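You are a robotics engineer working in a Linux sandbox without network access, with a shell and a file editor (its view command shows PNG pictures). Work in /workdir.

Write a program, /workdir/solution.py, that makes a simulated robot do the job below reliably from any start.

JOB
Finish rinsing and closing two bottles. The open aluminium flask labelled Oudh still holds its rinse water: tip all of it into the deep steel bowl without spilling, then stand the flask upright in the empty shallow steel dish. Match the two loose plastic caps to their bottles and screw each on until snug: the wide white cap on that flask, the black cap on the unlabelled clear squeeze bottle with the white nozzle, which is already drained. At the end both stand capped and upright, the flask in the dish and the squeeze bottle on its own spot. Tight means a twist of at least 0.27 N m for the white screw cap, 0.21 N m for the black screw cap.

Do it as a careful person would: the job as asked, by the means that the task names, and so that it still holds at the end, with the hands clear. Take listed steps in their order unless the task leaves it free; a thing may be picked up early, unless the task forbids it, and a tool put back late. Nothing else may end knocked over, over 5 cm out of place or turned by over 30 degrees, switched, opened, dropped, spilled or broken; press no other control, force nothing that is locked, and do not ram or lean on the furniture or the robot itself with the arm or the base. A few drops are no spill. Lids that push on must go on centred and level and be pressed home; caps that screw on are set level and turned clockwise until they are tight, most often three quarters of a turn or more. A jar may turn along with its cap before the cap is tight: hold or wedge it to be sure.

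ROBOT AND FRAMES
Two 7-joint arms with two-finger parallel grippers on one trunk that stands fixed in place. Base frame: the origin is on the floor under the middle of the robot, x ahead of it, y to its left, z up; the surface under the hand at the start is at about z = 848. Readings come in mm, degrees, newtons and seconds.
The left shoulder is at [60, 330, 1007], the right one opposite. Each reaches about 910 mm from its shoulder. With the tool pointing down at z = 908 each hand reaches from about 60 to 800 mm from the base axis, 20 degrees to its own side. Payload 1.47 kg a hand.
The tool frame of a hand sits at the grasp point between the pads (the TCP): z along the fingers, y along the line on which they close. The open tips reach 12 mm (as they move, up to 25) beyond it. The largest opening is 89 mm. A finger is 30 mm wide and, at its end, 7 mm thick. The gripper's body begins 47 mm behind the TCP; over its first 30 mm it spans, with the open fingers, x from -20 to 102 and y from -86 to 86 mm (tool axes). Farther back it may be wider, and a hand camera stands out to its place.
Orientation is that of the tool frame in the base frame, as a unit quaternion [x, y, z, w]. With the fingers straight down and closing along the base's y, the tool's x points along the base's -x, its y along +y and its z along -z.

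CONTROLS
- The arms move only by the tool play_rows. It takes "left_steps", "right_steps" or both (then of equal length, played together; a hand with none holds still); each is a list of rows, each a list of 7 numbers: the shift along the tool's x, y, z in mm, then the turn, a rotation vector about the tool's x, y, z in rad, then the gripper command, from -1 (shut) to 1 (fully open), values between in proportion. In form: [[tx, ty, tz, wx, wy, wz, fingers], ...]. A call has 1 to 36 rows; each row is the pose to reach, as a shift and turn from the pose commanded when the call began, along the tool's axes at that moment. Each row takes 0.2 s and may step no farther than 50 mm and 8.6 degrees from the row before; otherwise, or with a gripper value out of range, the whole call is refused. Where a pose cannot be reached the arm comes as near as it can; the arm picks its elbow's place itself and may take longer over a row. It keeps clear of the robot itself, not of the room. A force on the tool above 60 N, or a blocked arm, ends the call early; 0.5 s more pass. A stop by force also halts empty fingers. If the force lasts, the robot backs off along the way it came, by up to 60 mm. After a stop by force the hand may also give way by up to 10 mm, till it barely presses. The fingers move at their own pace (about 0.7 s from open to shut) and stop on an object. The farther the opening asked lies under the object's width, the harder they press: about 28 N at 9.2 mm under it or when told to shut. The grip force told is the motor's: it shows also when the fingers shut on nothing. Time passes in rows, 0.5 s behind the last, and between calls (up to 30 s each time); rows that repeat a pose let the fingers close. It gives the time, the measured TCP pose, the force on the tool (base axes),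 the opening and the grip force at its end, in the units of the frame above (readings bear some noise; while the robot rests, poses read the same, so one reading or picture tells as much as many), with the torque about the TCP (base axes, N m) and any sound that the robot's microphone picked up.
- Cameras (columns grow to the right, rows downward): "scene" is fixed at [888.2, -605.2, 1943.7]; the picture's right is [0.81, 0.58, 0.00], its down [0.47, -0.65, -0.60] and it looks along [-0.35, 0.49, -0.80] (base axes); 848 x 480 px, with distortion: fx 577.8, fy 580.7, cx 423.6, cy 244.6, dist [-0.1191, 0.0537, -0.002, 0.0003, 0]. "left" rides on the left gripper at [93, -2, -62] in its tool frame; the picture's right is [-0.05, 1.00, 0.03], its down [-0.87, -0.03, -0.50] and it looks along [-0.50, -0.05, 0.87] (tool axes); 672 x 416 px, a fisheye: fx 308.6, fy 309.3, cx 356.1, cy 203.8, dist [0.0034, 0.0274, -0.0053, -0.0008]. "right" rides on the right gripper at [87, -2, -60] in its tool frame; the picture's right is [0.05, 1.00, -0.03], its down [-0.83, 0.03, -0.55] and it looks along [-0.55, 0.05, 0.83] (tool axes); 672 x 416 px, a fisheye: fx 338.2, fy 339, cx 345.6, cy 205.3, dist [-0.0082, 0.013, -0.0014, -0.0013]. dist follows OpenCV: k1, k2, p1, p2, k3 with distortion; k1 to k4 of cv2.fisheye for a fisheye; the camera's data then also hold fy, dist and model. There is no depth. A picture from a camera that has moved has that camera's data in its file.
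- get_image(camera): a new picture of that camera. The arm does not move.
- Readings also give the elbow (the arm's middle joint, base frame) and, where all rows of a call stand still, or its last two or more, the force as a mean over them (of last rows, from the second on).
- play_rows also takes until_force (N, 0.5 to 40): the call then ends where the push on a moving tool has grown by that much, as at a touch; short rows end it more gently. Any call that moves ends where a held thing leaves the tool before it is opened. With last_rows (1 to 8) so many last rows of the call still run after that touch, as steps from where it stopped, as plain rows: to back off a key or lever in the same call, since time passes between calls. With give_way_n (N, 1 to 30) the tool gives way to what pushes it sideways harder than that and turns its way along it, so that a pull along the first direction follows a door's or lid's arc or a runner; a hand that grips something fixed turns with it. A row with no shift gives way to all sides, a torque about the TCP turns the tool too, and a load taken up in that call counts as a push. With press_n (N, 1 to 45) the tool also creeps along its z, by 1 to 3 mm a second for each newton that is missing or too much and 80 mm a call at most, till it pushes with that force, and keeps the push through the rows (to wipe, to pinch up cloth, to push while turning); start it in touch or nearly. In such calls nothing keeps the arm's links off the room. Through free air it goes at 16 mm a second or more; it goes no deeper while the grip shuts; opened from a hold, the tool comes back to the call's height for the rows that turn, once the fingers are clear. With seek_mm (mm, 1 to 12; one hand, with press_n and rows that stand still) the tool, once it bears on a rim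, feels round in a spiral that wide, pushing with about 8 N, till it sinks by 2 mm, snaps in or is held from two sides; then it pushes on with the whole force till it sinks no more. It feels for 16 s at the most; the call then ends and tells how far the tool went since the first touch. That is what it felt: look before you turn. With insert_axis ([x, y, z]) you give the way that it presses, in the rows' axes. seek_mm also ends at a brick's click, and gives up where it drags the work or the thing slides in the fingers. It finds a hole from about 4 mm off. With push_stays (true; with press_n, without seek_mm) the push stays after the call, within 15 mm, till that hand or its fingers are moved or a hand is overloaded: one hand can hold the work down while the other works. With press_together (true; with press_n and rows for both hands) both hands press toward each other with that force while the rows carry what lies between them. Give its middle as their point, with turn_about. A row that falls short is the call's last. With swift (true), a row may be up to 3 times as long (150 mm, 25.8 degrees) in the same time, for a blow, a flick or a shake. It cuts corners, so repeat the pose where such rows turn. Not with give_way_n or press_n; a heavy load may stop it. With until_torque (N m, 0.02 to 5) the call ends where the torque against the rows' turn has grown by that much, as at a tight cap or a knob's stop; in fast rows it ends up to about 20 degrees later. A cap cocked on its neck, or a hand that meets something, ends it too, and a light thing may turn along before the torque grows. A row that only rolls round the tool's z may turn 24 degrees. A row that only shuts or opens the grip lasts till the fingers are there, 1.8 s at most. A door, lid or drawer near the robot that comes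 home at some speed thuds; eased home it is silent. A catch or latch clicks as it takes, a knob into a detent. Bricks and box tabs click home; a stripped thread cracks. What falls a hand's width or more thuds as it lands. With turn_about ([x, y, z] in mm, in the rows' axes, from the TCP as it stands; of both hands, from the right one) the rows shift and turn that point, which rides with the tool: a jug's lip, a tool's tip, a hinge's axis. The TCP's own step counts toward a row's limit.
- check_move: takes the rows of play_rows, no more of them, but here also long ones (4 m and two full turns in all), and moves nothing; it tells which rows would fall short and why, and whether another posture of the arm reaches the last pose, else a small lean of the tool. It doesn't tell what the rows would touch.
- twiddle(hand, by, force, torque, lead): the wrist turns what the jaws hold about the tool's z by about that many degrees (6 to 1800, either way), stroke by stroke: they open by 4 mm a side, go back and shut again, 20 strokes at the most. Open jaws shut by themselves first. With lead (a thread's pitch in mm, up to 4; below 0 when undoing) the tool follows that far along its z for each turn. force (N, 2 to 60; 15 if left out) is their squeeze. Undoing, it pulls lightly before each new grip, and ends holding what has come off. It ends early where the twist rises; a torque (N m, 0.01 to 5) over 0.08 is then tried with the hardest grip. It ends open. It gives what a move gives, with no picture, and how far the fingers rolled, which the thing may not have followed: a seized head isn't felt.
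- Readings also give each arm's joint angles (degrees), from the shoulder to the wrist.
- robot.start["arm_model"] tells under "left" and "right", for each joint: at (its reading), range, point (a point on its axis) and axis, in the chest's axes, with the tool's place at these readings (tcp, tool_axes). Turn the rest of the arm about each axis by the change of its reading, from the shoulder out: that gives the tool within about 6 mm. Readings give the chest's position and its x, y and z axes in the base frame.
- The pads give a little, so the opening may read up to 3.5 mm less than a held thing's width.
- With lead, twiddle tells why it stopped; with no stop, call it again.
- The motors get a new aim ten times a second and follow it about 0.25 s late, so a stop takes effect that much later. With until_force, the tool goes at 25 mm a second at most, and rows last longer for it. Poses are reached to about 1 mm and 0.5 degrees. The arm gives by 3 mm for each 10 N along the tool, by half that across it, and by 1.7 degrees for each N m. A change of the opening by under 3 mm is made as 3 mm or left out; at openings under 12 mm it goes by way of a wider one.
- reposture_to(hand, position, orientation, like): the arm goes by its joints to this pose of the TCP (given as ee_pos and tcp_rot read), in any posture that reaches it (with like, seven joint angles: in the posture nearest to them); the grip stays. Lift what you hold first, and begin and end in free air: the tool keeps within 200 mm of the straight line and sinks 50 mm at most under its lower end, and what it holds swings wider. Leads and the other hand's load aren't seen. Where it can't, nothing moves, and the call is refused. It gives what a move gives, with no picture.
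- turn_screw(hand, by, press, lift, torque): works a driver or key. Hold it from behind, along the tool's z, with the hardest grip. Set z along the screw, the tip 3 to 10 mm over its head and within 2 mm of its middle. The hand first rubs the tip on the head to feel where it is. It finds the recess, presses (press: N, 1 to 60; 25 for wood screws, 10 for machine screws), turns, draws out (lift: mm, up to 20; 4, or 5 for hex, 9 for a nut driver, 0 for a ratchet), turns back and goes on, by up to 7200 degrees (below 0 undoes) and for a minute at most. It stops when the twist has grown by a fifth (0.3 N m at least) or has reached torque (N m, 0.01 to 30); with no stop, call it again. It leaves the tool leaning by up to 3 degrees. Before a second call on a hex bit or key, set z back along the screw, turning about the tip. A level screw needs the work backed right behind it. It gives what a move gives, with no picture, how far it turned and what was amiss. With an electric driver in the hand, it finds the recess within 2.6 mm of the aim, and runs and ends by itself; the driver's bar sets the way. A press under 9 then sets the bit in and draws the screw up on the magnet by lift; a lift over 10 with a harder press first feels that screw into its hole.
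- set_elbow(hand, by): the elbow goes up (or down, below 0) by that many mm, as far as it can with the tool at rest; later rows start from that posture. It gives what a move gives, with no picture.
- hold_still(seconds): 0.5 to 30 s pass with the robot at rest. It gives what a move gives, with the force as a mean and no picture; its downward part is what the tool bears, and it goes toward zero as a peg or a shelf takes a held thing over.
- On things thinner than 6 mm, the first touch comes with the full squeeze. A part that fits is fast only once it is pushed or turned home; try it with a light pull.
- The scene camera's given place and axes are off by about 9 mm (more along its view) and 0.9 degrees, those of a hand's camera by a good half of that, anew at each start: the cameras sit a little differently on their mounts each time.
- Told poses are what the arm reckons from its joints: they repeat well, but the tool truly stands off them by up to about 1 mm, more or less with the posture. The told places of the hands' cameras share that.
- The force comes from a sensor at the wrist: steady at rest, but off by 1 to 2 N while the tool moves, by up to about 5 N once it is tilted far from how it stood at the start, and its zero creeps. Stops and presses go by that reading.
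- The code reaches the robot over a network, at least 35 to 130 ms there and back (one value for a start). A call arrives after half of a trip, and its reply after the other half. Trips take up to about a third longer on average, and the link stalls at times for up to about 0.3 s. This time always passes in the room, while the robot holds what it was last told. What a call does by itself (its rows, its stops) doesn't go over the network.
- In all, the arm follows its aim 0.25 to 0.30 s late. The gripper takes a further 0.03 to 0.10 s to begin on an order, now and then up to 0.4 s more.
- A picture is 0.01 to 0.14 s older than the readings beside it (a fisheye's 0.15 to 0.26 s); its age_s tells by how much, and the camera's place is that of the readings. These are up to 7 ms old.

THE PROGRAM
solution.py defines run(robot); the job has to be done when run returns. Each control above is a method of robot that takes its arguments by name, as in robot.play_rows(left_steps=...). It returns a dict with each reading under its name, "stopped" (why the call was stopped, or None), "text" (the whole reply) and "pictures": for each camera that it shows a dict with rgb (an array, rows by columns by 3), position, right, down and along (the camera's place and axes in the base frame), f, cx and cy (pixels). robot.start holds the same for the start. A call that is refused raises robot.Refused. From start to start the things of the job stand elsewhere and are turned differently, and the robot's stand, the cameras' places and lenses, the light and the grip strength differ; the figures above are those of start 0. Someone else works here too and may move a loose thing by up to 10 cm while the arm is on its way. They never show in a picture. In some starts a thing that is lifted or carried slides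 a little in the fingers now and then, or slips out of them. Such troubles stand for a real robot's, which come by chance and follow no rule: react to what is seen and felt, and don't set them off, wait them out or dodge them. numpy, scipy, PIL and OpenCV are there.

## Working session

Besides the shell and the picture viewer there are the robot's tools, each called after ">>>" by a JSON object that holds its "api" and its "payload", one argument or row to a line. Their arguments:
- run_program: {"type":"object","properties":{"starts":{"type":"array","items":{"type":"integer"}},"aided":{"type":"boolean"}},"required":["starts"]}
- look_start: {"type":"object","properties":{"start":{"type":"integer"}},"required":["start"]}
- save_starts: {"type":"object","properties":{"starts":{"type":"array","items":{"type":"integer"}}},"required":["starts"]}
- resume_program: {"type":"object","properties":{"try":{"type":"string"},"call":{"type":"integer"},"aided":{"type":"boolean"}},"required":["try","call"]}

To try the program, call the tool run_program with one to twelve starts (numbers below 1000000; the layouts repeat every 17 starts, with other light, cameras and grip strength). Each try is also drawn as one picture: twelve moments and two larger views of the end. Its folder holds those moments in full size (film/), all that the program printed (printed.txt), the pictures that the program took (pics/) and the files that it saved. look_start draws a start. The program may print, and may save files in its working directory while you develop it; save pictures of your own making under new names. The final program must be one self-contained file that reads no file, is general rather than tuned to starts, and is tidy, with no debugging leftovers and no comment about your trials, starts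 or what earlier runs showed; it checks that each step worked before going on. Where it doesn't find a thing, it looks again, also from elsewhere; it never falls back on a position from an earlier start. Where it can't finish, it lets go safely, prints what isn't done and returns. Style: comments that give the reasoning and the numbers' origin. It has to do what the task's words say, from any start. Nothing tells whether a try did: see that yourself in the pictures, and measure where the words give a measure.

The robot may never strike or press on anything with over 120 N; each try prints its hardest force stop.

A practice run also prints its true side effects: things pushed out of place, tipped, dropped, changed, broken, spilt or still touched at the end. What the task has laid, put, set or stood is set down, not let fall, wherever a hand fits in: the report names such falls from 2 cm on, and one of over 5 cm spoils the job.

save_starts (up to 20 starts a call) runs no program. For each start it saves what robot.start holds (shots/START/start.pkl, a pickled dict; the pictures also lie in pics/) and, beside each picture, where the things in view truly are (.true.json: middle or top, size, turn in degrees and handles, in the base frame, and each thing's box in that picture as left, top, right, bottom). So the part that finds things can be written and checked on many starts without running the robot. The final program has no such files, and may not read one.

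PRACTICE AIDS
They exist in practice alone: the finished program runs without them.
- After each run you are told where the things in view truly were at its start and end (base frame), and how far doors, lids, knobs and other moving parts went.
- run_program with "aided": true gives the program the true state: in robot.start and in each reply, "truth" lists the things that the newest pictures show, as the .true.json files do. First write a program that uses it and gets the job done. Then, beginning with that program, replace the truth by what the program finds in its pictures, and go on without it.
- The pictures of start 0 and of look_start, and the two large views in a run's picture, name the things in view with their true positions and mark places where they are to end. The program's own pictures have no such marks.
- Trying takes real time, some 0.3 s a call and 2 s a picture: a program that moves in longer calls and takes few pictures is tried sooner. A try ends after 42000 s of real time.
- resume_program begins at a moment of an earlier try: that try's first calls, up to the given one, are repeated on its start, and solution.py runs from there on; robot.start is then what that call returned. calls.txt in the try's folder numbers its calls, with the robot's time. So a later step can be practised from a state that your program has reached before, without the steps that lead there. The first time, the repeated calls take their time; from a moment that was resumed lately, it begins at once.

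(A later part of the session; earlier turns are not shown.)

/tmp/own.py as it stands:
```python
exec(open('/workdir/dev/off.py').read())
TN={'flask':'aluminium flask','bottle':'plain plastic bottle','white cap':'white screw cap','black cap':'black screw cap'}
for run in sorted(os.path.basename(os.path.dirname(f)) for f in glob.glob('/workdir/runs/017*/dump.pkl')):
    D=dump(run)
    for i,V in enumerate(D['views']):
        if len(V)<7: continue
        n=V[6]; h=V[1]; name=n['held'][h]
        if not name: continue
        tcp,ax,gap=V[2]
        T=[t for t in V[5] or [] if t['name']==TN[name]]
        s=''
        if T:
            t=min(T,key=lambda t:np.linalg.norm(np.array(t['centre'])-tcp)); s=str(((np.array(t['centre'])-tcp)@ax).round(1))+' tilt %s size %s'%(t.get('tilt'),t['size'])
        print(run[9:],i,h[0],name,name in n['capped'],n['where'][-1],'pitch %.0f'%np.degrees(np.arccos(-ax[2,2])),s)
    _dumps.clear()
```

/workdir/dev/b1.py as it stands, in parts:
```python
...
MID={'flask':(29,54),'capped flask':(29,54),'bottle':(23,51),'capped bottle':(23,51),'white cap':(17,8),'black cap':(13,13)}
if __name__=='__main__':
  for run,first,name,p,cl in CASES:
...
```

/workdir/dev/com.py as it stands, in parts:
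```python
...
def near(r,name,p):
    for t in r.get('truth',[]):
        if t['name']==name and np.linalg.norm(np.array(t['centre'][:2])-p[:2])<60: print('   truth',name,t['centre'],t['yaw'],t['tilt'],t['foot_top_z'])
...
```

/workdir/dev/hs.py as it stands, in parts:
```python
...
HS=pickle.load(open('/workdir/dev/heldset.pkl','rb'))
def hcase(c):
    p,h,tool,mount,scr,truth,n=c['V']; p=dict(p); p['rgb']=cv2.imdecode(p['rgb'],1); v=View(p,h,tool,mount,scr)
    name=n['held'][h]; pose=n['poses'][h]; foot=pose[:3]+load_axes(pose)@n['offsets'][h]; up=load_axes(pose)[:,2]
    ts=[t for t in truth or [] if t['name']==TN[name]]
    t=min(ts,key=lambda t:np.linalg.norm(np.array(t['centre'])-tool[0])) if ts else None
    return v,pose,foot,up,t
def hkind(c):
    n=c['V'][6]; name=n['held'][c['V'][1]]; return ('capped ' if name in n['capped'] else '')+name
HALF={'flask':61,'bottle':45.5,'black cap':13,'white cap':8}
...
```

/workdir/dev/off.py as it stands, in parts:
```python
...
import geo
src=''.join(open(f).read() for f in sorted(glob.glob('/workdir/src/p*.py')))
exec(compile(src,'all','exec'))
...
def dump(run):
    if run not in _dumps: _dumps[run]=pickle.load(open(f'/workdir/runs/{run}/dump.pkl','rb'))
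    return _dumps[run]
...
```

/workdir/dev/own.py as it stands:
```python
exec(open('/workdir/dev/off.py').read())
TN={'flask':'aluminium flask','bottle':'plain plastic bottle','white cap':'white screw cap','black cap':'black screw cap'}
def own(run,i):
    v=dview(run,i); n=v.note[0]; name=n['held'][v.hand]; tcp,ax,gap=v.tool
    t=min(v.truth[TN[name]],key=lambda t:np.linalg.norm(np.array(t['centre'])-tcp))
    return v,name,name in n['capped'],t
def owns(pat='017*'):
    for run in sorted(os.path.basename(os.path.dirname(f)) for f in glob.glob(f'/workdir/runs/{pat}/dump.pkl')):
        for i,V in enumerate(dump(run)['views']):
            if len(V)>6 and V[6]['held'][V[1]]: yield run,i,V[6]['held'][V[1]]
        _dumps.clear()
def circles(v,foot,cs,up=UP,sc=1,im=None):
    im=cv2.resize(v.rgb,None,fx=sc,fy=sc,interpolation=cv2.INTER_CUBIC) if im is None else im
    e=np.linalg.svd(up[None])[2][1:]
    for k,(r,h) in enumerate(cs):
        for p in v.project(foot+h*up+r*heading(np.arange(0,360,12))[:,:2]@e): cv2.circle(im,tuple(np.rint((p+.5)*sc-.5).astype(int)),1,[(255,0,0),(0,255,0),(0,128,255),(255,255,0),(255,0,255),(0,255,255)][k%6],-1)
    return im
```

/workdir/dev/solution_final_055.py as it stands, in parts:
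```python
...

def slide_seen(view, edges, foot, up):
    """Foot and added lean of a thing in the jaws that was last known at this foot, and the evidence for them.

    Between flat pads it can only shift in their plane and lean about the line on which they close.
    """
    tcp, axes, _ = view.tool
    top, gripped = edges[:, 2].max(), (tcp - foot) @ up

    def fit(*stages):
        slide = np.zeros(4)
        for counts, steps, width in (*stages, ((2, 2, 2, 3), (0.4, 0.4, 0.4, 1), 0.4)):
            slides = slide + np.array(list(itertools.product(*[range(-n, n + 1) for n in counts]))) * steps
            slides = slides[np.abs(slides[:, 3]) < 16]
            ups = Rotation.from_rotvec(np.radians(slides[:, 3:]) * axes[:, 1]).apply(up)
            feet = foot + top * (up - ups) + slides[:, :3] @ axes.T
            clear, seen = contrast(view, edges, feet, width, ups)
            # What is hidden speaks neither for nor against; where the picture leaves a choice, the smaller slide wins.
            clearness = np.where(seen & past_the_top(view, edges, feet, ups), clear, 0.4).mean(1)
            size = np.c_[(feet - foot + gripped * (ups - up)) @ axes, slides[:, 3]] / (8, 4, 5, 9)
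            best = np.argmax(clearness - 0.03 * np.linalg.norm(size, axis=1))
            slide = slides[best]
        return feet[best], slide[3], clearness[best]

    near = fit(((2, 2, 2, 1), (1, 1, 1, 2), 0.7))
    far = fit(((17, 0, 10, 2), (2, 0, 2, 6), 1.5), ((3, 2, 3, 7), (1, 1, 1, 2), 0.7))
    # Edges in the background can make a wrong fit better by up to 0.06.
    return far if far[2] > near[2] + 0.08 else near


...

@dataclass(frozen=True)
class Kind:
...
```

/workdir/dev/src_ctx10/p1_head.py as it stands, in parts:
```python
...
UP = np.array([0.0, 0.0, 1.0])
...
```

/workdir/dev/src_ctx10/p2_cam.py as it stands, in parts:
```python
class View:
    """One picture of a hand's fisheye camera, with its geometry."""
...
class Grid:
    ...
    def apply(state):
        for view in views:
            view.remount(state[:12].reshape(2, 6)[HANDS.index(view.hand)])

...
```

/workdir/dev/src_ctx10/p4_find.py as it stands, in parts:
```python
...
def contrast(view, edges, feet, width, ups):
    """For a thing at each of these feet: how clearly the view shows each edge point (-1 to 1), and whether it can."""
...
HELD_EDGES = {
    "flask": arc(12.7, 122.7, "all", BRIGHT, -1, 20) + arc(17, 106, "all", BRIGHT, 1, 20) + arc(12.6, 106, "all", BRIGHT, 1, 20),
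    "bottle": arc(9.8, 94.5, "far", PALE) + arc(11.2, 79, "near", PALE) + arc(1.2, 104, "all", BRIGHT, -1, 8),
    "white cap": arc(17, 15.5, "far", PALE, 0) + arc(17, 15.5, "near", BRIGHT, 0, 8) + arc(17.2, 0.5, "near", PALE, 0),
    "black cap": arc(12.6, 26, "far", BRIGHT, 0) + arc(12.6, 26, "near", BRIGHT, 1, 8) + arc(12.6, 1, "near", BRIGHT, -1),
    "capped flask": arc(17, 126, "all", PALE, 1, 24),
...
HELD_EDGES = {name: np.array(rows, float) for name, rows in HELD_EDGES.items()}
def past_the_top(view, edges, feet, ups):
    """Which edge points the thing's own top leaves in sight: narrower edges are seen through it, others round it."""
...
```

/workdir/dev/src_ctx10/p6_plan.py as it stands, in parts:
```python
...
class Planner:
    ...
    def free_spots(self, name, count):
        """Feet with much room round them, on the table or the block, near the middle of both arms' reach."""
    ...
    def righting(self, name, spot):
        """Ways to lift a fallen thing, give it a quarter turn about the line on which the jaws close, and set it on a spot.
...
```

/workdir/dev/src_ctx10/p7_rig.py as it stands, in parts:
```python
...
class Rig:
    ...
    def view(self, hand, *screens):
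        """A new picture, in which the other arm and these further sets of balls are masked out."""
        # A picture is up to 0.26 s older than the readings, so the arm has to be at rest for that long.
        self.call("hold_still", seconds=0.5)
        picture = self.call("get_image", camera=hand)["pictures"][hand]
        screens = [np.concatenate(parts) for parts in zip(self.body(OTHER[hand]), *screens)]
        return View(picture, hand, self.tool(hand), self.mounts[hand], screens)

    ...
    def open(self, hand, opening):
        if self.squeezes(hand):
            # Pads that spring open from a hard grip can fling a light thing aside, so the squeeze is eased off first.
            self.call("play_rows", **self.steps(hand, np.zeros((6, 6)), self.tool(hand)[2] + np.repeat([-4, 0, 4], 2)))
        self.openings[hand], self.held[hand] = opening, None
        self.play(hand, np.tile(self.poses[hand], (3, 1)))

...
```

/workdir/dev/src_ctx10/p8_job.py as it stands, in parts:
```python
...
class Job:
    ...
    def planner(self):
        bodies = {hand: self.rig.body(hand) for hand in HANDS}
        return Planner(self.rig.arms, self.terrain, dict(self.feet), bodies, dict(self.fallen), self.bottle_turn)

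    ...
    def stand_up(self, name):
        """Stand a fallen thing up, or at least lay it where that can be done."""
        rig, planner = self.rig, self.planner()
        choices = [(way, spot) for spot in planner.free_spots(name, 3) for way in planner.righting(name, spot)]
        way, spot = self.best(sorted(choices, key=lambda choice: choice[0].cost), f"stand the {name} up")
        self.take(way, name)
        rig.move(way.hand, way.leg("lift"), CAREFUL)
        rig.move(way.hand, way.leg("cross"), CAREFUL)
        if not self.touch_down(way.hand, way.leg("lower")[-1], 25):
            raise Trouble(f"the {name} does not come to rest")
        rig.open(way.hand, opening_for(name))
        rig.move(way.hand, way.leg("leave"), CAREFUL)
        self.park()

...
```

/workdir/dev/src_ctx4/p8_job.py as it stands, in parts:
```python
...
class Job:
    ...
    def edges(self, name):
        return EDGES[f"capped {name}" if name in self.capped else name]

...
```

```bash
cd /workdir && cat > dev/long.py <<'EOF'
exec(open('/workdir/dev/hs.py').read())
from PIL import Image
np.set_printoptions(precision=1,suppress=True,linewidth=200)
def case159(mount=np.zeros(6)):
    p=json.load(open('/workdir/runs/055_start159/pics/084_right.json')); p['rgb']=np.array(Image.open('/workdir/runs/055_start159/pics/084_right.png').convert('RGB'))
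    tool=(np.array([707.7,22.8,896.7]),Rotation.from_quat([0.587,0.648,0.323,-0.361]).as_matrix(),55.7)
    return View(p,'right',tool,mount,[np.zeros((0,3)),np.zeros(0)]),np.array([706.9,28.3,838.]),UP
def fits(view, edges, foot, up, cap=99):
    tcp, axes, _ = view.tool
    top, gripped = edges[:, 2].max(), (tcp - foot) @ up
    def fit(sunk,*stages):
        slide = np.r_[-sunk*up@axes,0]
        for counts, steps, width in (*stages, ((2, 2, 2, 3), (0.4, 0.4, 0.4, 1), 0.4)):
            slides = slide + np.array(list(itertools.product(*[range(-n, n + 1) for n in counts]))) * steps
            slides = slides[np.abs(slides[:, 3]) < 16]
            ups = Rotation.from_rotvec(np.radians(slides[:, 3:]) * axes[:, 1]).apply(up)
            feet = foot + top * (up - ups) + slides[:, :3] @ axes.T
            clear, seen = contrast(view, edges, feet, width, ups)
            clearness = np.where(seen & past_the_top(view, edges, feet, ups), clear, 0.4).mean(1)
            size = np.c_[(feet - foot + sunk*up + gripped * (ups - up)) @ axes, slides[:, 3]] / (8, 4, 5, 9)
            best = np.argmax(clearness - 0.03 * np.linalg.norm(size, axis=1))
            slide = slides[best]
        return feet[best], slide[3], clearness[best]
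    wide=(((17, 0, 10, 2), (2, 0, 2, 6), 1.5), ((3, 2, 3, 7), (1, 1, 1, 2), 0.7))
    return fit(0,((2, 2, 2, 1), (1, 1, 1, 2), 0.7)), fit(0,*wide), fit(max(top-gripped,0)*0.55,*wide)
def fmt(r,foot): return ' | '.join('%s %3.0f %.2f'%(f-foot,l,c) for f,l,c in r)
if __name__=='__main__':
    rng=np.random.default_rng(0)
    for k in range(4):
        v,foot,up=case159(rng.normal(0,1,6)*[1.5,1.5,1.5,.3,.3,.3]*(k>0))
        print('159',fmt(fits(v,HELD_EDGES['flask'],foot,up),foot))
    out=[]
    for c in HS[int(sys.argv[1])::2]:
        kind=hkind(c)
        if kind.endswith(' cap'): continue
        v,pose,foot,up,t=hcase(c); r=fits(v,HELD_EDGES[kind],foot,up)
        e=None if t is None else t['centre']-(foot+HALF[kind.replace('capped ','')]*up)
        out.append((c['run'],c['i'],kind,pose,foot,r,e))
    pickle.dump(out,open(f'/tmp/long{sys.argv[1]}.pkl','wb'))
EOF
time (OMP_NUM_THREADS=1 python3 dev/long.py 0 & OMP_NUM_THREADS=1 python3 dev/long.py 1 >/dev/null; wait)
cat > dev/long2.py <<'EOF'
import pickle,numpy as np
np.set_printoptions(precision=1,suppress=True,linewidth=200)
O=pickle.load(open('/tmp/long0.pkl','rb'))+pickle.load(open('/tmp/long1.pkl','rb')); O.sort(key=lambda o:o[:2])
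def fmt(r,foot): return ' | '.join('%s %3.0f %.2f'%(f-foot,l,c) for f,l,c in r)
for kind in ('flask','bottle','capped flask','capped bottle'):
    K=[o for o in O if o[2]==kind]; cl=np.array([[x[2] for x in o[5]] for o in K])
    print(kind,len(K),'near pct',np.percentile(cl[:,0],[0,1,5,25,50]).round(2).tolist(),'deep-near',np.percentile(cl[:,2]-cl[:,0],[50,90,99,100]).round(2).tolist())
    for run,i,_,pose,foot,r,e in K:
        if r[0][2]<0.5 or max(r[1][2],r[2][2])>r[0][2]+0.05: print('  ',run,i,'p%.0f'%pose[4],fmt(r,foot),'true',e)
EOF
python3 dev/long2.py
```

```text
159 [ 1.2 -1.8  2.2]   0 0.34 | [ 0.7  5.2 -4.5]  13 0.40 | [ -0.7   6.9 -31.5]   4 0.33
159 [ 1.5 -0.8  0.3]   1 0.34 | [-0.8 -2.2 -6.8]   2 0.40 | [ -1.4  -1.2 -49.7]   0 0.80
159 [ 1.3 -2.8  0.4]  -2 0.29 | [  0.2  -8.4 -12.5]   6 0.41 | [ -1.7  10.8 -36.1]  15 0.39
159 [ 0.4  0.4 -0.5]   1 0.35 | [ 0.9  9.1 -3.9]  14 0.40 | [ -0.6  10.  -30.7]   6 0.34
flask 439 near pct [0.29, 0.33, 0.53, 0.63, 0.67] deep-near [-0.0, 0.01, 0.32, 0.42]
   018_start4 32 p58 [ 3.2 -3.6 -1.1]  -2 0.32 | [ 5.1 -6.9 -5.8]   1 0.56 | [  7.  -10.3 -36.3]  -6 0.31 true [ 2.  -4.  -4.3]
   019_start20 20 p58 [-1.1  3.1 -0. ]   2 0.33 | [ 0.2  0.6 -8.1]   5 0.74 | [ 0.2  0.6 -8.5]   5 0.74 true [-1.6 -4.2 -9.2]
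   019_start20 22 p53 [-2.2 -4.2  3.4]  -2 0.34 | [ 0.2  0.3 -5.6]   3 0.68 | [ 0.2  0.3 -7.1]   3 0.56 true [-1.2 -2.  -3.8]
   027_start30 62 p58 [ 0.6 -2.7  0.7]  -3 0.53 | [ 0.  -0.  -0.7]  -2 0.65 | [ 0.1 -0.2 -0.5]  -2 0.65 true [-0.9  1.8  1.1]
   029_start109 40 p58 [-1.1 -1.4 -0.9]   1 0.39 | [ 0.5  1.7 -1.6]   3 0.72 | [ 0.3  1.9 -1.5]   3 0.73 true None
   029_start110 20 p58 [ 0.2  0.7 -1. ]   2 0.61 | [ 0.8  2.6 -2.3]   3 0.73 | [ 1.   2.7 -3. ]   3 0.72 true None
   029_start110 24 p55 [ 1.8 -7.7 -0.3]  -2 0.49 | [-0.6  2.9 -3.1]   4 0.59 | [-0.7  3.  -3.5]   4 0.59 true None
   031_start2 20 p58 [-0.2  0.6  2. ]   1 0.45 | [  0.4   2.4 -24. ]   1 0.76 | [  0.3   2.5 -24.4]   1 0.74 true [ -1.7   0.5 -23.9]
   031_start2 24 p57 [-0.7  5.1  1.8]   3 0.35 | [ 0.4  8.1 -0.8]   7 0.70 | [ 0.3  6.2 -0.9]   6 0.70 true [-0.9 -0.6 -0.7]
   048_start116 29 p58 [ 2.7 -5.1 -2.7]   3 0.38 | [ 0.4 -1.5 -9.7]   1 0.67 | [  1.5  -3.3 -10.5]   2 0.67 true None
   048_start116 31 p57 [ 1.   9.7 -1.6]  -5 0.32 | [0.4 6.6 0.5]  -1 0.75 | [0.4 6.8 0.6]  -1 0.75 true None
   049_start118 23 p58 [-1.5 -2.3  0.1]  -2 0.34 | [-0.7 -4.8  3.2]  -5 0.64 | [-0.3 -2.4  2.6]  -4 0.64 true None
   049_start120 25 p67 [ 2.2 -1.4  0.9]   1 0.29 | [-2.8  2.2 -3.7]   1 0.58 | [-2.8  2.3 -3.7]   1 0.59 true None
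   050_start130 20 p58 [ 0.3 -2.9 -0.8]  -2 0.33 | [ -0.8   3.7 -19.6]   2 0.70 | [ -0.8   3.9 -19.9]   2 0.67 true None
   050_start132 23 p58 [-0.7  0.1  0.2]   0 0.50 | [-0.7  0.1  0.2]   0 0.50 | [  0.6  -1.8 -34. ]   1 0.46 true None
   050_start132 24 p58 [-0.4 -1.5  1.7]   1 0.49 | [-0.3 -1.  -2.4]   0 0.50 | [  0.   -0.1 -35.4]   0 0.48 true None
   050_start132 25 p58 [ 0.2 -2.   0.1]   1 0.49 | [ 0.2 -2.   0.1]   1 0.49 | [  0.7  -2.2 -34.4]   1 0.47 true None
   051_start138 23 p58 [-2.9 -0.2  0.1]  -2 0.30 | [-8.2  4.   1.9]  -2 0.70 | [-19.6  11.7 -16.4] -14 0.39 true None
   051_start138 25 p60 [-5.   5.8 -2.5]  -3 0.34 | [-3.5  4.8 -0.3]   0 0.61 | [-3.4  4.9 -1.1]   0 0.60 true None
bottle 62 near pct [0.44, 0.55, 0.63, 0.68, 0.73] deep-near [-0.0, 0.01, 0.1, 0.22]
   049_start122 35 p58 [-5.4  9.3  0. ]  -4 0.44 | [-0.2 -0.5 -0.5]   3 0.66 | [-0.2 -0.5 -0.1]   3 0.66 true None
   049_start122 37 p55 [ 0.5 -1.  -1. ]   1 0.61 | [-2.9  4.4  3.2]  -3 0.70 | [ 0.1 -1.1 -0.4]   1 0.63 true None
capped flask 84 near pct [0.23, 0.27, 0.65, 0.74, 0.8] deep-near [-0.0, 0.01, 0.41, 0.56]
   029_start108 38 p58 [ 2.1 -2.3 -2.8]  -1 0.28 | [ 13.7 -10.1 -22.5]  -8 0.58 | [ -1.    0.2 -32.7]  -1 0.51 true None
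   049_start120 41 p67 [ 2.3 -1.8 -1.3]   3 0.23 | [-2.7  2.7 -4.9]   0 0.80 | [-1.   1.  -5.2]   1 0.79 true None
   051_start140 42 p58 [ 1.4 -0.1 -1.6]   1 0.31 | [-1.9 12.4 -9.6]  -6 0.71 | [  0.5 -10.3 -10.6]   5 0.69 true None
capped bottle 67 near pct [0.21, 0.28, 0.59, 0.72, 0.75] deep-near [0.0, 0.04, 0.24, 0.54]
   019_start11 47 p58 [ 1.  -1.   0.1]   2 0.21 | [ 1.3 -2.2 -2.3]   5 0.75 | [ 1.4 -2.4 -2.7]   5 0.75 true [-1.8  3.4 -1.6]
   019_start11 49 p53 [-5.6  4.5  0.1]  -2 0.66 | [-7.2  6.1  4. ]  -3 0.75 | [-7.1  6.2  3.4]  -3 0.75 true [-5.6  4.8  4.7]
   019_start11 50 p47 [ 1.8 -1.2 -0.8]   1 0.67 | [-11.3  11.3   0.5]  -9 0.75 | [ 5.7 -5.1 -0.4]   4 0.68 true [-6.1  6.9  1.5]
   019_start11 51 p47 [ 3.1 -2.8 -0.9]   2 0.67 | [ 3.1 -2.8 -0.9]   2 0.67 | [-11.1  11.6  -0.5]  -9 0.73 true [-5.6  5.8  0.5]
   029_start110 53 p61 [ 2.1 -3.2  2.3]   2 0.72 | [ 2.1 -3.2  2.3]   2 0.72 | [ 1.1 -2.8 -2.7]   0 0.78 true None
   048_start113 48 p58 [-2.9  2.6 -0.9]   0 0.49 | [-8.4  8.6 -5.2]  -5 0.69 | [ -0.2   0.8 -21.5]  -1 0.42 true None
   049_start122 50 p58 [-3.   3.  -2.3]  -3 0.64 | [-4.5  3.5 -3.9]  -4 0.69 | [-4.5  3.5 -4. ]  -4 0.69 true None
   050_start130 90 p58 [ 4.3 -2.   3.7]   3 0.31 | [-5.7  5.6 -2.3]  -1 0.73 | [  2.2  -1.6 -25.2]   1 0.41 true None
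real	1m23.050s
user	2m20.346s
sys	0m21.197s
```

```bash
cd /workdir && grep -n "def slide_seen" src/* && python3 - <<'EOF'
import glob
p=[f for f in glob.glob('src/p*.py') if 'def slide_seen' in open(f).read()][0]
s=open(p).read()
def sub(old,new):
    global s
    assert s.count(old)==1,old
    s=s.replace(old,new)
sub('''    def fit(*stages):
        slide = np.zeros(4)
''','''    def fit(sunk, *stages):
        slide = np.r_[-sunk * up @ axes, 0]
''')
sub('''(feet - foot + gripped * (ups - up)) @ axes''','''(feet - foot + sunk * up + gripped * (ups - up)) @ axes''')
sub('''    near = fit(((2, 2, 2, 1), (1, 1, 1, 2), 0.7))
    far = fit(((17, 0, 10, 2), (2, 0, 2, 6), 1.5), ((3, 2, 3, 7), (1, 1, 1, 2), 0.7))
    # Edges in the background can make a wrong fit better by up to 0.06.
    return far if far[2] > near[2] + 0.08 else near
''','''    closer = (3, 2, 3, 7), (1, 1, 1, 2), 0.7
    fits = [fit(0, ((2, 2, 2, 1), (1, 1, 1, 2), 0.7)), fit(0, ((17, 0, 10, 2), (2, 0, 2, 6), 1.5), closer)]
    if top - gripped > 35:
        # A bottle can sink by some 50 mm before its shoulder leaves the pads.
        fits.append(fit(35, ((10, 1, 8, 2), (2, 1.5, 2, 6), 1.5), closer))
    # Edges in the background can make a wrong fit better by up to 0.06, so the nearer of two like fits is believed.
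    return next(f for f in fits if f[2] + 0.08 >= max(other[2] for other in fits))
''')
open(p,'w').write(s)
EOF
cat > dev/long3.py <<'EOF'
__name__='x'
exec(open('/workdir/dev/long.py').read())
old={}; exec(open('/workdir/dev/solution_final_055.py').read().replace('@dataclass(frozen=True)','@dataclass'),old) if False else None
t=open('/workdir/dev/solution_final_055.py').read(); t=t[t.index('def slide_seen'):]; t=t[:t.index('else near')+10]; exec(t.replace('def slide_seen','def slide_old'))
rng=np.random.default_rng(0)
if sys.argv[1]=='0':
    for k in range(12):
        m=rng.normal(0,1,6)*[1.5,1.5,1.5,.3,.3,.3]*(k>0); v,foot,up=case159(m)
        print('159',m,fmt([slide_old(v,HELD_EDGES['flask'],foot,up),slide_seen(v,HELD_EDGES['flask'],foot,up)],foot))
n=0
for c in HS[int(sys.argv[1])::2]:
    kind=hkind(c); v,pose,foot,up,t=hcase(c); a,b=slide_old(v,HELD_EDGES[kind],foot,up),slide_seen(v,HELD_EDGES[kind],foot,up); n+=1
    if np.abs(a[0]-b[0]).max()>1e-6: print('differs',c['run'],c['i'],kind,fmt([a,b],foot))
print(n)
EOF
time (OMP_NUM_THREADS=1 python3 dev/long3.py 0 & OMP_NUM_THREADS=1 python3 dev/long3.py 1; wait)
```

```text
src/p4_find.py:172:def slide_seen(view, edges, foot, up):
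525
159 [ 0. -0.  0.  0. -0.  0.] [ 1.2 -1.8  2.2]   0 0.34 | [ -3.3   3.1 -48.7]   1 0.79
159 [ 2.   1.4 -1.1 -0.4 -0.2  0. ] [ 1.5 -0.8  0.3]   1 0.34 | [ -1.1  -1.1 -48.6]   0 0.79
159 [-3.5 -0.3 -1.9 -0.2 -0.2 -0.1] [  0.2  -8.4 -12.5]   6 0.41 | [  0.2  -8.4 -12.5]   6 0.41
159 [ 0.6  1.6 -0.2  0.4 -0.2  0.1] [ 0.4  0.4 -0.5]   1 0.35 | [ -2.8   2.5 -49. ]   1 0.79
159 [ 1.4  0.1 -1.1 -0.3 -0.1  0.1] [1.  0.2 1.3]   1 0.34 | [ -2.    0.  -48.6]   0 0.79
159 [-1.5 -0.3 -0.2  0.2  0.1  0.1] [-1.5 -1.5 -1.1]   1 0.37 | [-1.5 -1.5 -1.1]   1 0.37
159 [-1.  -0.2  1.2  0.4 -0.4  0.5] [-1.1 -5.3  0.5]  -1 0.38 | [-1.1 -5.3  0.5]  -1 0.38
159 [ 2.   1.2  0.4 -0.1  0.4  0.6] [ -2.   12.7 -18.1]   8 0.53 | [ -0.7   0.2 -49.6]   0 0.80
159 [ 2.7  2.   0.5 -0.4 -0.   0.2] [ -1.5   9.8 -18.8]   7 0.55 | [ -0.4  -0.8 -50.6]   0 0.80
159 [-1.9  0.6  0.6  0.2 -0.4 -0.2] [-1.4  3.9  1.7]   3 0.35 | [-1.4  3.9  1.7]   3 0.35
159 [-0.7 -1.8  2.6 -0.1  0.1 -0.1] [-0.4  2.1  0. ]   2 0.38 | [-0.4  2.1  0. ]   2 0.38
159 [ 2.4  2.   1.  -0.7  0.   0.2] [ -1.1   4.1 -19.1]   4 0.49 | [ -0.9  -1.1 -51.3]   0 0.80
525
real	2m28.885s
user	4m20.010s
sys	0m28.307s
```

```bash
cd /workdir && sed -n '/^class Job/,/def planner/p' src/p8_job.py && python3 - <<'EOF'
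p='src/p8_job.py'
s=open(p).read()
old='''        rig, planner = self.rig, self.planner()
        choices = [(way, spot) for spot in planner.free_spots(name, 3) for way in planner.righting(name, spot)]
'''
new='''        if name == "flask" and not self.emptied:
            print("The flask has fallen over with its water in it: some may be spilt.")
'''+old
assert s.count(old)==1
open(p,'w').write(s.replace(old,new))
EOF
dev/build.sh; rm -rf dev/src_ctx10; cp -r src dev/src_ctx10
```

```text
class Job:
    """What is known of the things, how far the job has come, and its steps."""

    def __init__(self, robot):
        self.rig = Rig(robot)
        self.terrain, self.surveys, self.misses = None, 0, dict.fromkeys(KINDS, 0)
        self.feet = {}  # where each thing stands, or last stood; a cap that is on its bottle has none
        self.fallen = {}  # for each thing that lies on its side, where its top points
        self.upturned = set()  # the caps that stand open end up
        self.offsets = {}  # for each hand, as in Way
        self.emptied = self.dished = False
        self.screwed = {}  # for each bottle that has its cap on, the degrees by which that was turned
        self.tight = set()
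        self.spot, self.bottle_turn = None, 0  # where the squeeze bottle was first gripped, and its turn since

    def planner(self):
1869 solution.py
```

>>> {"api": "run_program", "payload": {
  "starts": [159,108,109,2],
  "aided": true
}}

```text
start 159: the program ran to its end; ended at 680 s after 315 calls; force stops 0; side effects: none; picture: runs/060_start159/film.png
truly, at the start (base frame, mm): aluminium flask middle [706.0, 28.0, 779.0], turned 83.0 degrees; steel wash bowl middle [616.0, -144.0, 751.0], turned -87.0 degrees; steel drip dish middle [813.0, -5.0, 727.0], turned 83.0 degrees; plain plastic bottle middle [373.0, -154.0, 894.0], turned 83.0 degrees; white nozzle middle [373.0, -154.0, 940.0], turned 83.0 degrees; roll-on bottle middle [345.0, 40.0, 881.0], turned 83.0 degrees; black screw cap middle [436.0, -212.0, 861.0], turned 83.0 degrees; roller plug middle [358.0, -62.0, 854.0], turned -51.0 degrees; atomiser button middle [447.0, 329.0, 816.0], slid to -0.0 (shut 0.0, open 6.0); oil pump middle [388.0, 453.0, 907.0], slid to -0.0 (shut 0.0, open 13.0); glass stirring rod middle [310.0, 355.0, 778.0], turned 136.0 degrees
truly, at the end (base frame, mm): aluminium flask middle [811.0, -2.0, 783.0], turned 48.0 degrees; steel wash bowl middle [616.0, -144.0, 751.0], turned -87.0 degrees; steel drip dish middle [813.0, -5.0, 727.0], turned 83.0 degrees; plain plastic bottle middle [372.0, -155.0, 894.0], turned 83.0 degrees; oil pump middle [388.0, 453.0, 907.0], slid to -0.0 (shut 0.0, open 13.0); black screw cap middle [372.0, -155.0, 942.0], turned 5.0 degrees; black screw cap middle [438.0, -454.0, 811.0], turned 87.0 degrees; atomiser button middle [447.0, 329.0, 816.0], slid to -0.0 (shut 0.0, open 6.0); pump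 bottle middle [374.0, 455.0, 800.0], turned 83.0 degrees; glass stirring rod middle [310.0, 355.0, 778.0], turned 136.0 degrees; black screw cap middle [397.0, -540.0, 811.0], turned 85.0 degrees; steel tumbler middle [320.0, 345.0, 753.0], turned 136.0 degrees; attar stock bottle middle [438.0, -454.0, 764.0], turned 87.0 degrees; black screw cap middle [416.0, -633.0, 811.0], turned 83.0 degrees; gold cap middle [279.0, -633.0, 792.0], turned 59.0 degrees; rose water atomiser middle [447.0, 329.0, 761.0], turned 101.0 degrees
truly, parts that move: atomiser button slides from 0 (shut) to 6 (open) mm: -0 at the start, -0 to -0 on the way, -0 at the end; oil pump slides from 0 (shut) to 13 (open) mm: -0 at the start, -0 to -0 on the way, -0 at the end; kitchen scale tare button slides from 0 (shut) to 2 (open) mm: -0 at the start, -0 to -0 on the way, -0 at the end; gift case lid turns from 0 (shut) to 105 (open) degrees: -0 at the start, -0 to -0 on the way, -0 at the end; syringe plunger slides from 0 (shut) to 58 (open) mm: -0 at the start, -0 to -0 on the way, -0 at the end
The white cap is tight: 0.48 N m after 269 degrees.
The black cap is tight: 0.41 N m after 452 degrees.
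Done: the flask is emptied, and both bottles stand capped in their places.
robot 680 s, cpu 100 s, 404 MB

start 108: the program ran to its end; ended at 1681 s after 834 calls; force stops 0; side effects: oudh flask tipped; oudh flask/cap on the floor; picture: runs/060_start108/film.png
truly, at the start (base frame, mm): aluminium flask middle [706.0, 28.0, 779.0], turned 83.0 degrees; steel wash bowl middle [616.0, -144.0, 751.0], turned -87.0 degrees; steel drip dish middle [813.0, -5.0, 727.0], turned 83.0 degrees; plain plastic bottle middle [373.0, -154.0, 894.0], turned 83.0 degrees; white nozzle middle [373.0, -154.0, 940.0], turned 83.0 degrees; roll-on bottle middle [345.0, 40.0, 881.0], turned 83.0 degrees; roller plug middle [358.0, -62.0, 854.0], turned -51.0 degrees; black screw cap middle [436.0, -212.0, 861.0], turned 83.0 degrees; atomiser button middle [447.0, 329.0, 816.0], slid to -0.0 (shut 0.0, open 6.0); oil pump middle [388.0, 453.0, 907.0], slid to -0.0 (shut 0.0, open 13.0); glass stirring rod middle [310.0, 355.0, 778.0], turned 136.0 degrees; rose water atomiser middle [447.0, 329.0, 761.0], turned 101.0 degrees; steel tumbler middle [320.0, 345.0, 753.0], turned 136.0 degrees
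truly, at the end (base frame, mm): aluminium flask middle [457.0, -153.0, 877.0], turned 14.0 degrees; steel wash bowl middle [616.0, -144.0, 751.0], turned -87.0 degrees; steel drip dish middle [813.0, -5.0, 727.0], turned 83.0 degrees; plain plastic bottle middle [373.0, -154.0, 894.0], turned 83.0 degrees; oil pump middle [388.0, 453.0, 907.0], slid to -0.0 (shut 0.0, open 13.0); white nozzle middle [373.0, -154.0, 940.0], turned 83.0 degrees; black screw cap middle [438.0, -454.0, 811.0], turned 87.0 degrees; black screw cap middle [436.0, -212.0, 861.0], turned 83.0 degrees; atomiser button middle [447.0, 329.0, 816.0], slid to -0.0 (shut 0.0, open 6.0); pump bottle middle [374.0, 455.0, 800.0], turned 83.0 degrees; glass stirring rod middle [310.0, 355.0, 778.0], turned 136.0 degrees; black screw cap middle [397.0, -540.0, 811.0], turned 85.0 degrees; steel tumbler middle [320.0, 345.0, 753.0], turned 136.0 degrees; attar stock bottle middle [438.0, -454.0, 764.0], turned 87.0 degrees; black screw cap middle [416.0, -633.0, 811.0], turned 83.0 degrees; gold cap middle [279.0, -633.0, 792.0], turned 59.0 degrees
truly, parts that move: atomiser button slides from 0 (shut) to 6 (open) mm: -0 at the start, -0 to -0 on the way, -0 at the end; oil pump slides from 0 (shut) to 13 (open) mm: -0 at the start, -0 to -0 on the way, -0 at the end; kitchen scale tare button slides from 0 (shut) to 2 (open) mm: -0 at the start, -0 to -0 on the way, -0 at the end; gift case lid turns from 0 (shut) to 105 (open) degrees: -0 at the start, -0 to -0 on the way, -0 at the end; syringe plunger slides from 0 (shut) to 58 (open) mm: -0 at the start, -0 to -0 on the way, -0 at the end
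Trouble: the left hand does not hold the white cap: its opening reads 0 mm.
Trouble: the white cap is the other way up.
Trouble: the right hand does not hold the white cap: its opening reads 0 mm.
Trouble: the right arm did not arrive: stopped (right hand): the held thing left the tool; the commanded pose is now the measured one.
Trouble: the white cap is not to be seen anywhere.
Trouble: the white cap is not to be seen anywhere.
Trouble: the white cap is not to be seen anywhere.
Trouble: the white cap is not to be seen anywhere.
Trouble: there is no free way to stand the flask up.
Trouble: there is no free way to stand the flask up.
Trouble: there is no free way to stand the flask up.
Not done: the white cap is not tight on the flask; the black cap is not tight on the bottle; the flask is not in its place.
robot 1681 s, cpu 508 s, 438 MB

start 109: the program ran to its end; ended at 761 s after 341 calls; force stops 0; side effects: none; picture: runs/060_start109/film.png
truly, at the start (base frame, mm): aluminium flask middle [523.0, -148.0, 780.0], turned -92.0 degrees; steel wash bowl middle [557.0, 22.0, 751.0], turned -60.0 degrees; steel drip dish middle [414.0, -124.0, 727.0], turned -92.0 degrees; plain plastic bottle middle [840.0, 61.0, 894.0], turned -92.0 degrees
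truly, at the end (base frame, mm): aluminium flask middle [412.0, -124.0, 784.0], turned -81.0 degrees; steel wash bowl middle [557.0, 22.0, 751.0], turned -60.0 degrees; steel drip dish middle [414.0, -124.0, 727.0], turned -92.0 degrees; plain plastic bottle middle [841.0, 59.0, 894.0], turned -101.0 degrees; white screw cap middle [412.0, -124.0, 841.0], turned 41.0 degrees; tester card middle [310.0, -511.0, 718.0], turned -92.0 degrees
truly, parts that move: syringe plunger slides from 0 (shut) to 58 (open) mm: -0 at the start, -0 to -0 on the way, -0 at the end; atomiser button slides from 0 (shut) to 6 (open) mm: -0 at the start, -0 to -0 on the way, -0 at the end; oil pump slides from 0 (shut) to 13 (open) mm: -0 at the start, -0 to -0 on the way, -0 at the end; kitchen scale tare button slides from 0 (shut) to 2 (open) mm: -0 at the start, -0 to -0 on the way, -0 at the end
The white cap is tight: 0.49 N m after 275 degrees.
The black cap is tight: 0.40 N m after 455 degrees.
Done: the flask is emptied, and both bottles stand capped in their places.
robot 761 s, cpu 94 s, 487 MB

start 2: the program ran to its end; ended at 768 s after 345 calls; force stops 0; side effects: none; picture: runs/060_start2/film.png
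truly, at the start (base frame, mm): aluminium flask middle [557.0, -153.0, 775.0], turned -89.0 degrees; steel wash bowl middle [581.0, -10.0, 747.0], turned 106.0 degrees; steel drip dish middle [447.0, -136.0, 723.0], turned -89.0 degrees; plain plastic bottle middle [862.0, 74.0, 890.0], turned -89.0 degrees
truly, at the end (base frame, mm): aluminium flask middle [446.0, -135.0, 779.0], turned -64.0 degrees; steel wash bowl middle [581.0, -10.0, 747.0], turned 106.0 degrees; steel drip dish middle [447.0, -136.0, 723.0], turned -89.0 degrees; plain plastic bottle middle [862.0, 72.0, 890.0], turned -90.0 degrees; white screw cap middle [446.0, -135.0, 836.0], turned 66.0 degrees
truly, parts that move: syringe plunger slides from 0 (shut) to 58 (open) mm: -0 at the start, -0 to -0 on the way, -0 at the end; atomiser button slides from 0 (shut) to 6 (open) mm: -0 at the start, -0 to -0 on the way, -0 at the end; oil pump slides from 0 (shut) to 13 (open) mm: -0 at the start, -0 to -0 on the way, -0 at the end
The white cap is tight: 0.48 N m after 272 degrees.
The black cap is tight: 0.46 N m after 453 degrees.
Done: the flask is emptied, and both bottles stand capped in their places.
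robot 768 s, cpu 88 s, 445 MB
```

```bash
cd /workdir && cp dev/solution_final_055.py solution.py; for r in 159 109 2; do echo == $r; grep "slide\|has_slid True" runs/060_start$r/log.txt | tr -s ' ' | tr '\n' ';'; echo; done; grep -n "TROUBLE" runs/060_start108/log.txt | cut -c1-150; cat dev/lg.sh
```

```text
== 159
 slide [-0.6 1. -0. ] 0.0 0.75; slide [-0.6 0.6 0.6] 0.0 0.75; slide [ 4.6 0. -1.9] -3.0 0.65; -> has_slid True; slide [-0.4 -0. 0.8] 0.0 0.63; slide [-0.2 -0. 0.2] 0.0 0.63; slide [-0.4 -0. 0.4] 0.0 0.67; slide [-2.8 0. -1.6] 0.0 0.61; slide [-1. -0.4 1.4] 0.0 0.57; slide [-0.4 -0.4 1. ] 0.0 0.56; slide [-0.6 0. 0.4] 0.0 0.72; slide [-0.9 -0. 3.3] 4.0 0.57; -> has_slid True; slide [-0.2 0. 1.2] 0.0 0.57; slide [-1.9 -0. -0.6] -1.0 0.56; slide [-1.9 0.8 -0. ] -2.0 0.47; slide [-0.3 -0. -1.6] -1.0 0.57;
== 109
 slide [-1. 0.4 -0. ] 0.0 0.68; slide [-1.6 -0. 0.2] 1.0 0.64; slide [-1.7 0. -0.2] 1.0 0.62; slide [-1.7 0. -0.2] 1.0 0.62; slide [-1.6 -0. 0.2] 1.0 0.67; slide [-0.2 -0.4 0.6] 0.0 0.52; slide [-0.6 -0.8 1. ] 0.0 0.49; slide [-1.1 0.4 -4.5] -2.0 0.67; slide [-1.1 -0. -5.5] -2.0 0.69; slide [-0.6 -0.4 0.2] 1.0 0.60; slide [-1.4 -0. 0. ] 0.0 0.72; slide [-0.8 0.4 1.4] 0.0 0.61; slide [-0.7 1. 0.2] -1.0 0.44; slide [-4.7 0. -4. ] -4.0 0.75; slide [-4.6 0.4 -3. ] -3.0 0.75;
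== 2
 slide [-0.6 -0.4 0. ] 0.0 0.73; slide [-0.2 0.4 0.2] 0.0 0.75; slide [ 0.3 -0. -0.6] -1.0 0.68; slide [ 0.3 -0. -0.6] -1.0 0.68; slide [-1.8 0. 0.4] 0.0 0.73; slide [-1.2 -0. 1.6] 0.0 0.55; slide [-1.2 -1. 1.6] 0.0 0.53; slide [ 0.5 -0. -2.5] -1.0 0.64; slide [ 0. -0. -1.9] -1.0 0.69; slide [-0.6 -1. 0.2] 1.0 0.69; slide [ 0.4 -1.6 -0.4] 0.0 0.73; slide [-1.1 0. -0. ] -1.0 0.45; slide [ 0.1 -1.4 -1. ] 1.0 0.49; slide [-3.8 -0.2 -2.4] -3.0 0.67; slide [-2.8 -0.6 -2.8] 0.0 0.55; -> has_slid True; slide [-2.2 0. -0.4] -1.0 0.60; slide [-2.6 0. -0.4] -1.0 0.60;
278:TROUBLE the left hand does not hold the white cap: its opening reads 0 mm
400:TROUBLE the white cap is the other way up
522:TROUBLE the right hand does not hold the white cap: its opening reads 0 mm
531:TROUBLE there is no free way to put the white cap down
751:TROUBLE the right arm did not arrive: stopped (right hand): the held thing left the tool; the commanded pose is now the measured one
761:TROUBLE the right hand does not hold the white cap: its opening reads 0 mm
837:TROUBLE the white cap is not to be seen anywhere
914:TROUBLE the white cap is not to be seen anywhere
991:TROUBLE the white cap is not to be seen anywhere
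1068:TROUBLE the white cap is not to be seen anywhere
1148:TROUBLE there is no free way to stand the flask up
1228:TROUBLE there is no free way to stand the flask up
1308:TROUBLE there is no free way to stand the flask up
#!/bin/bash
# lg.sh run from_pattern|-N count
f=/workdir/runs/$1/log.txt
flt() { grep -v "^regrip\|-> regrip\|^      view [0-9]\|^  File\|^    [a-zA-Z~^ ]*[~^]\|^Traceback" | sed -E 's/  +/ /g; s/, /,/g; s/stopped in //' | cut -c1-${W:-220}; }
if [[ "$2" == -* ]]; then awk '/^Traceback/{exit} 1' $f | flt | tail $2; else awk -v p="$2" '$0 ~ p {f=1} f' $f | flt | head -$3; fi
```

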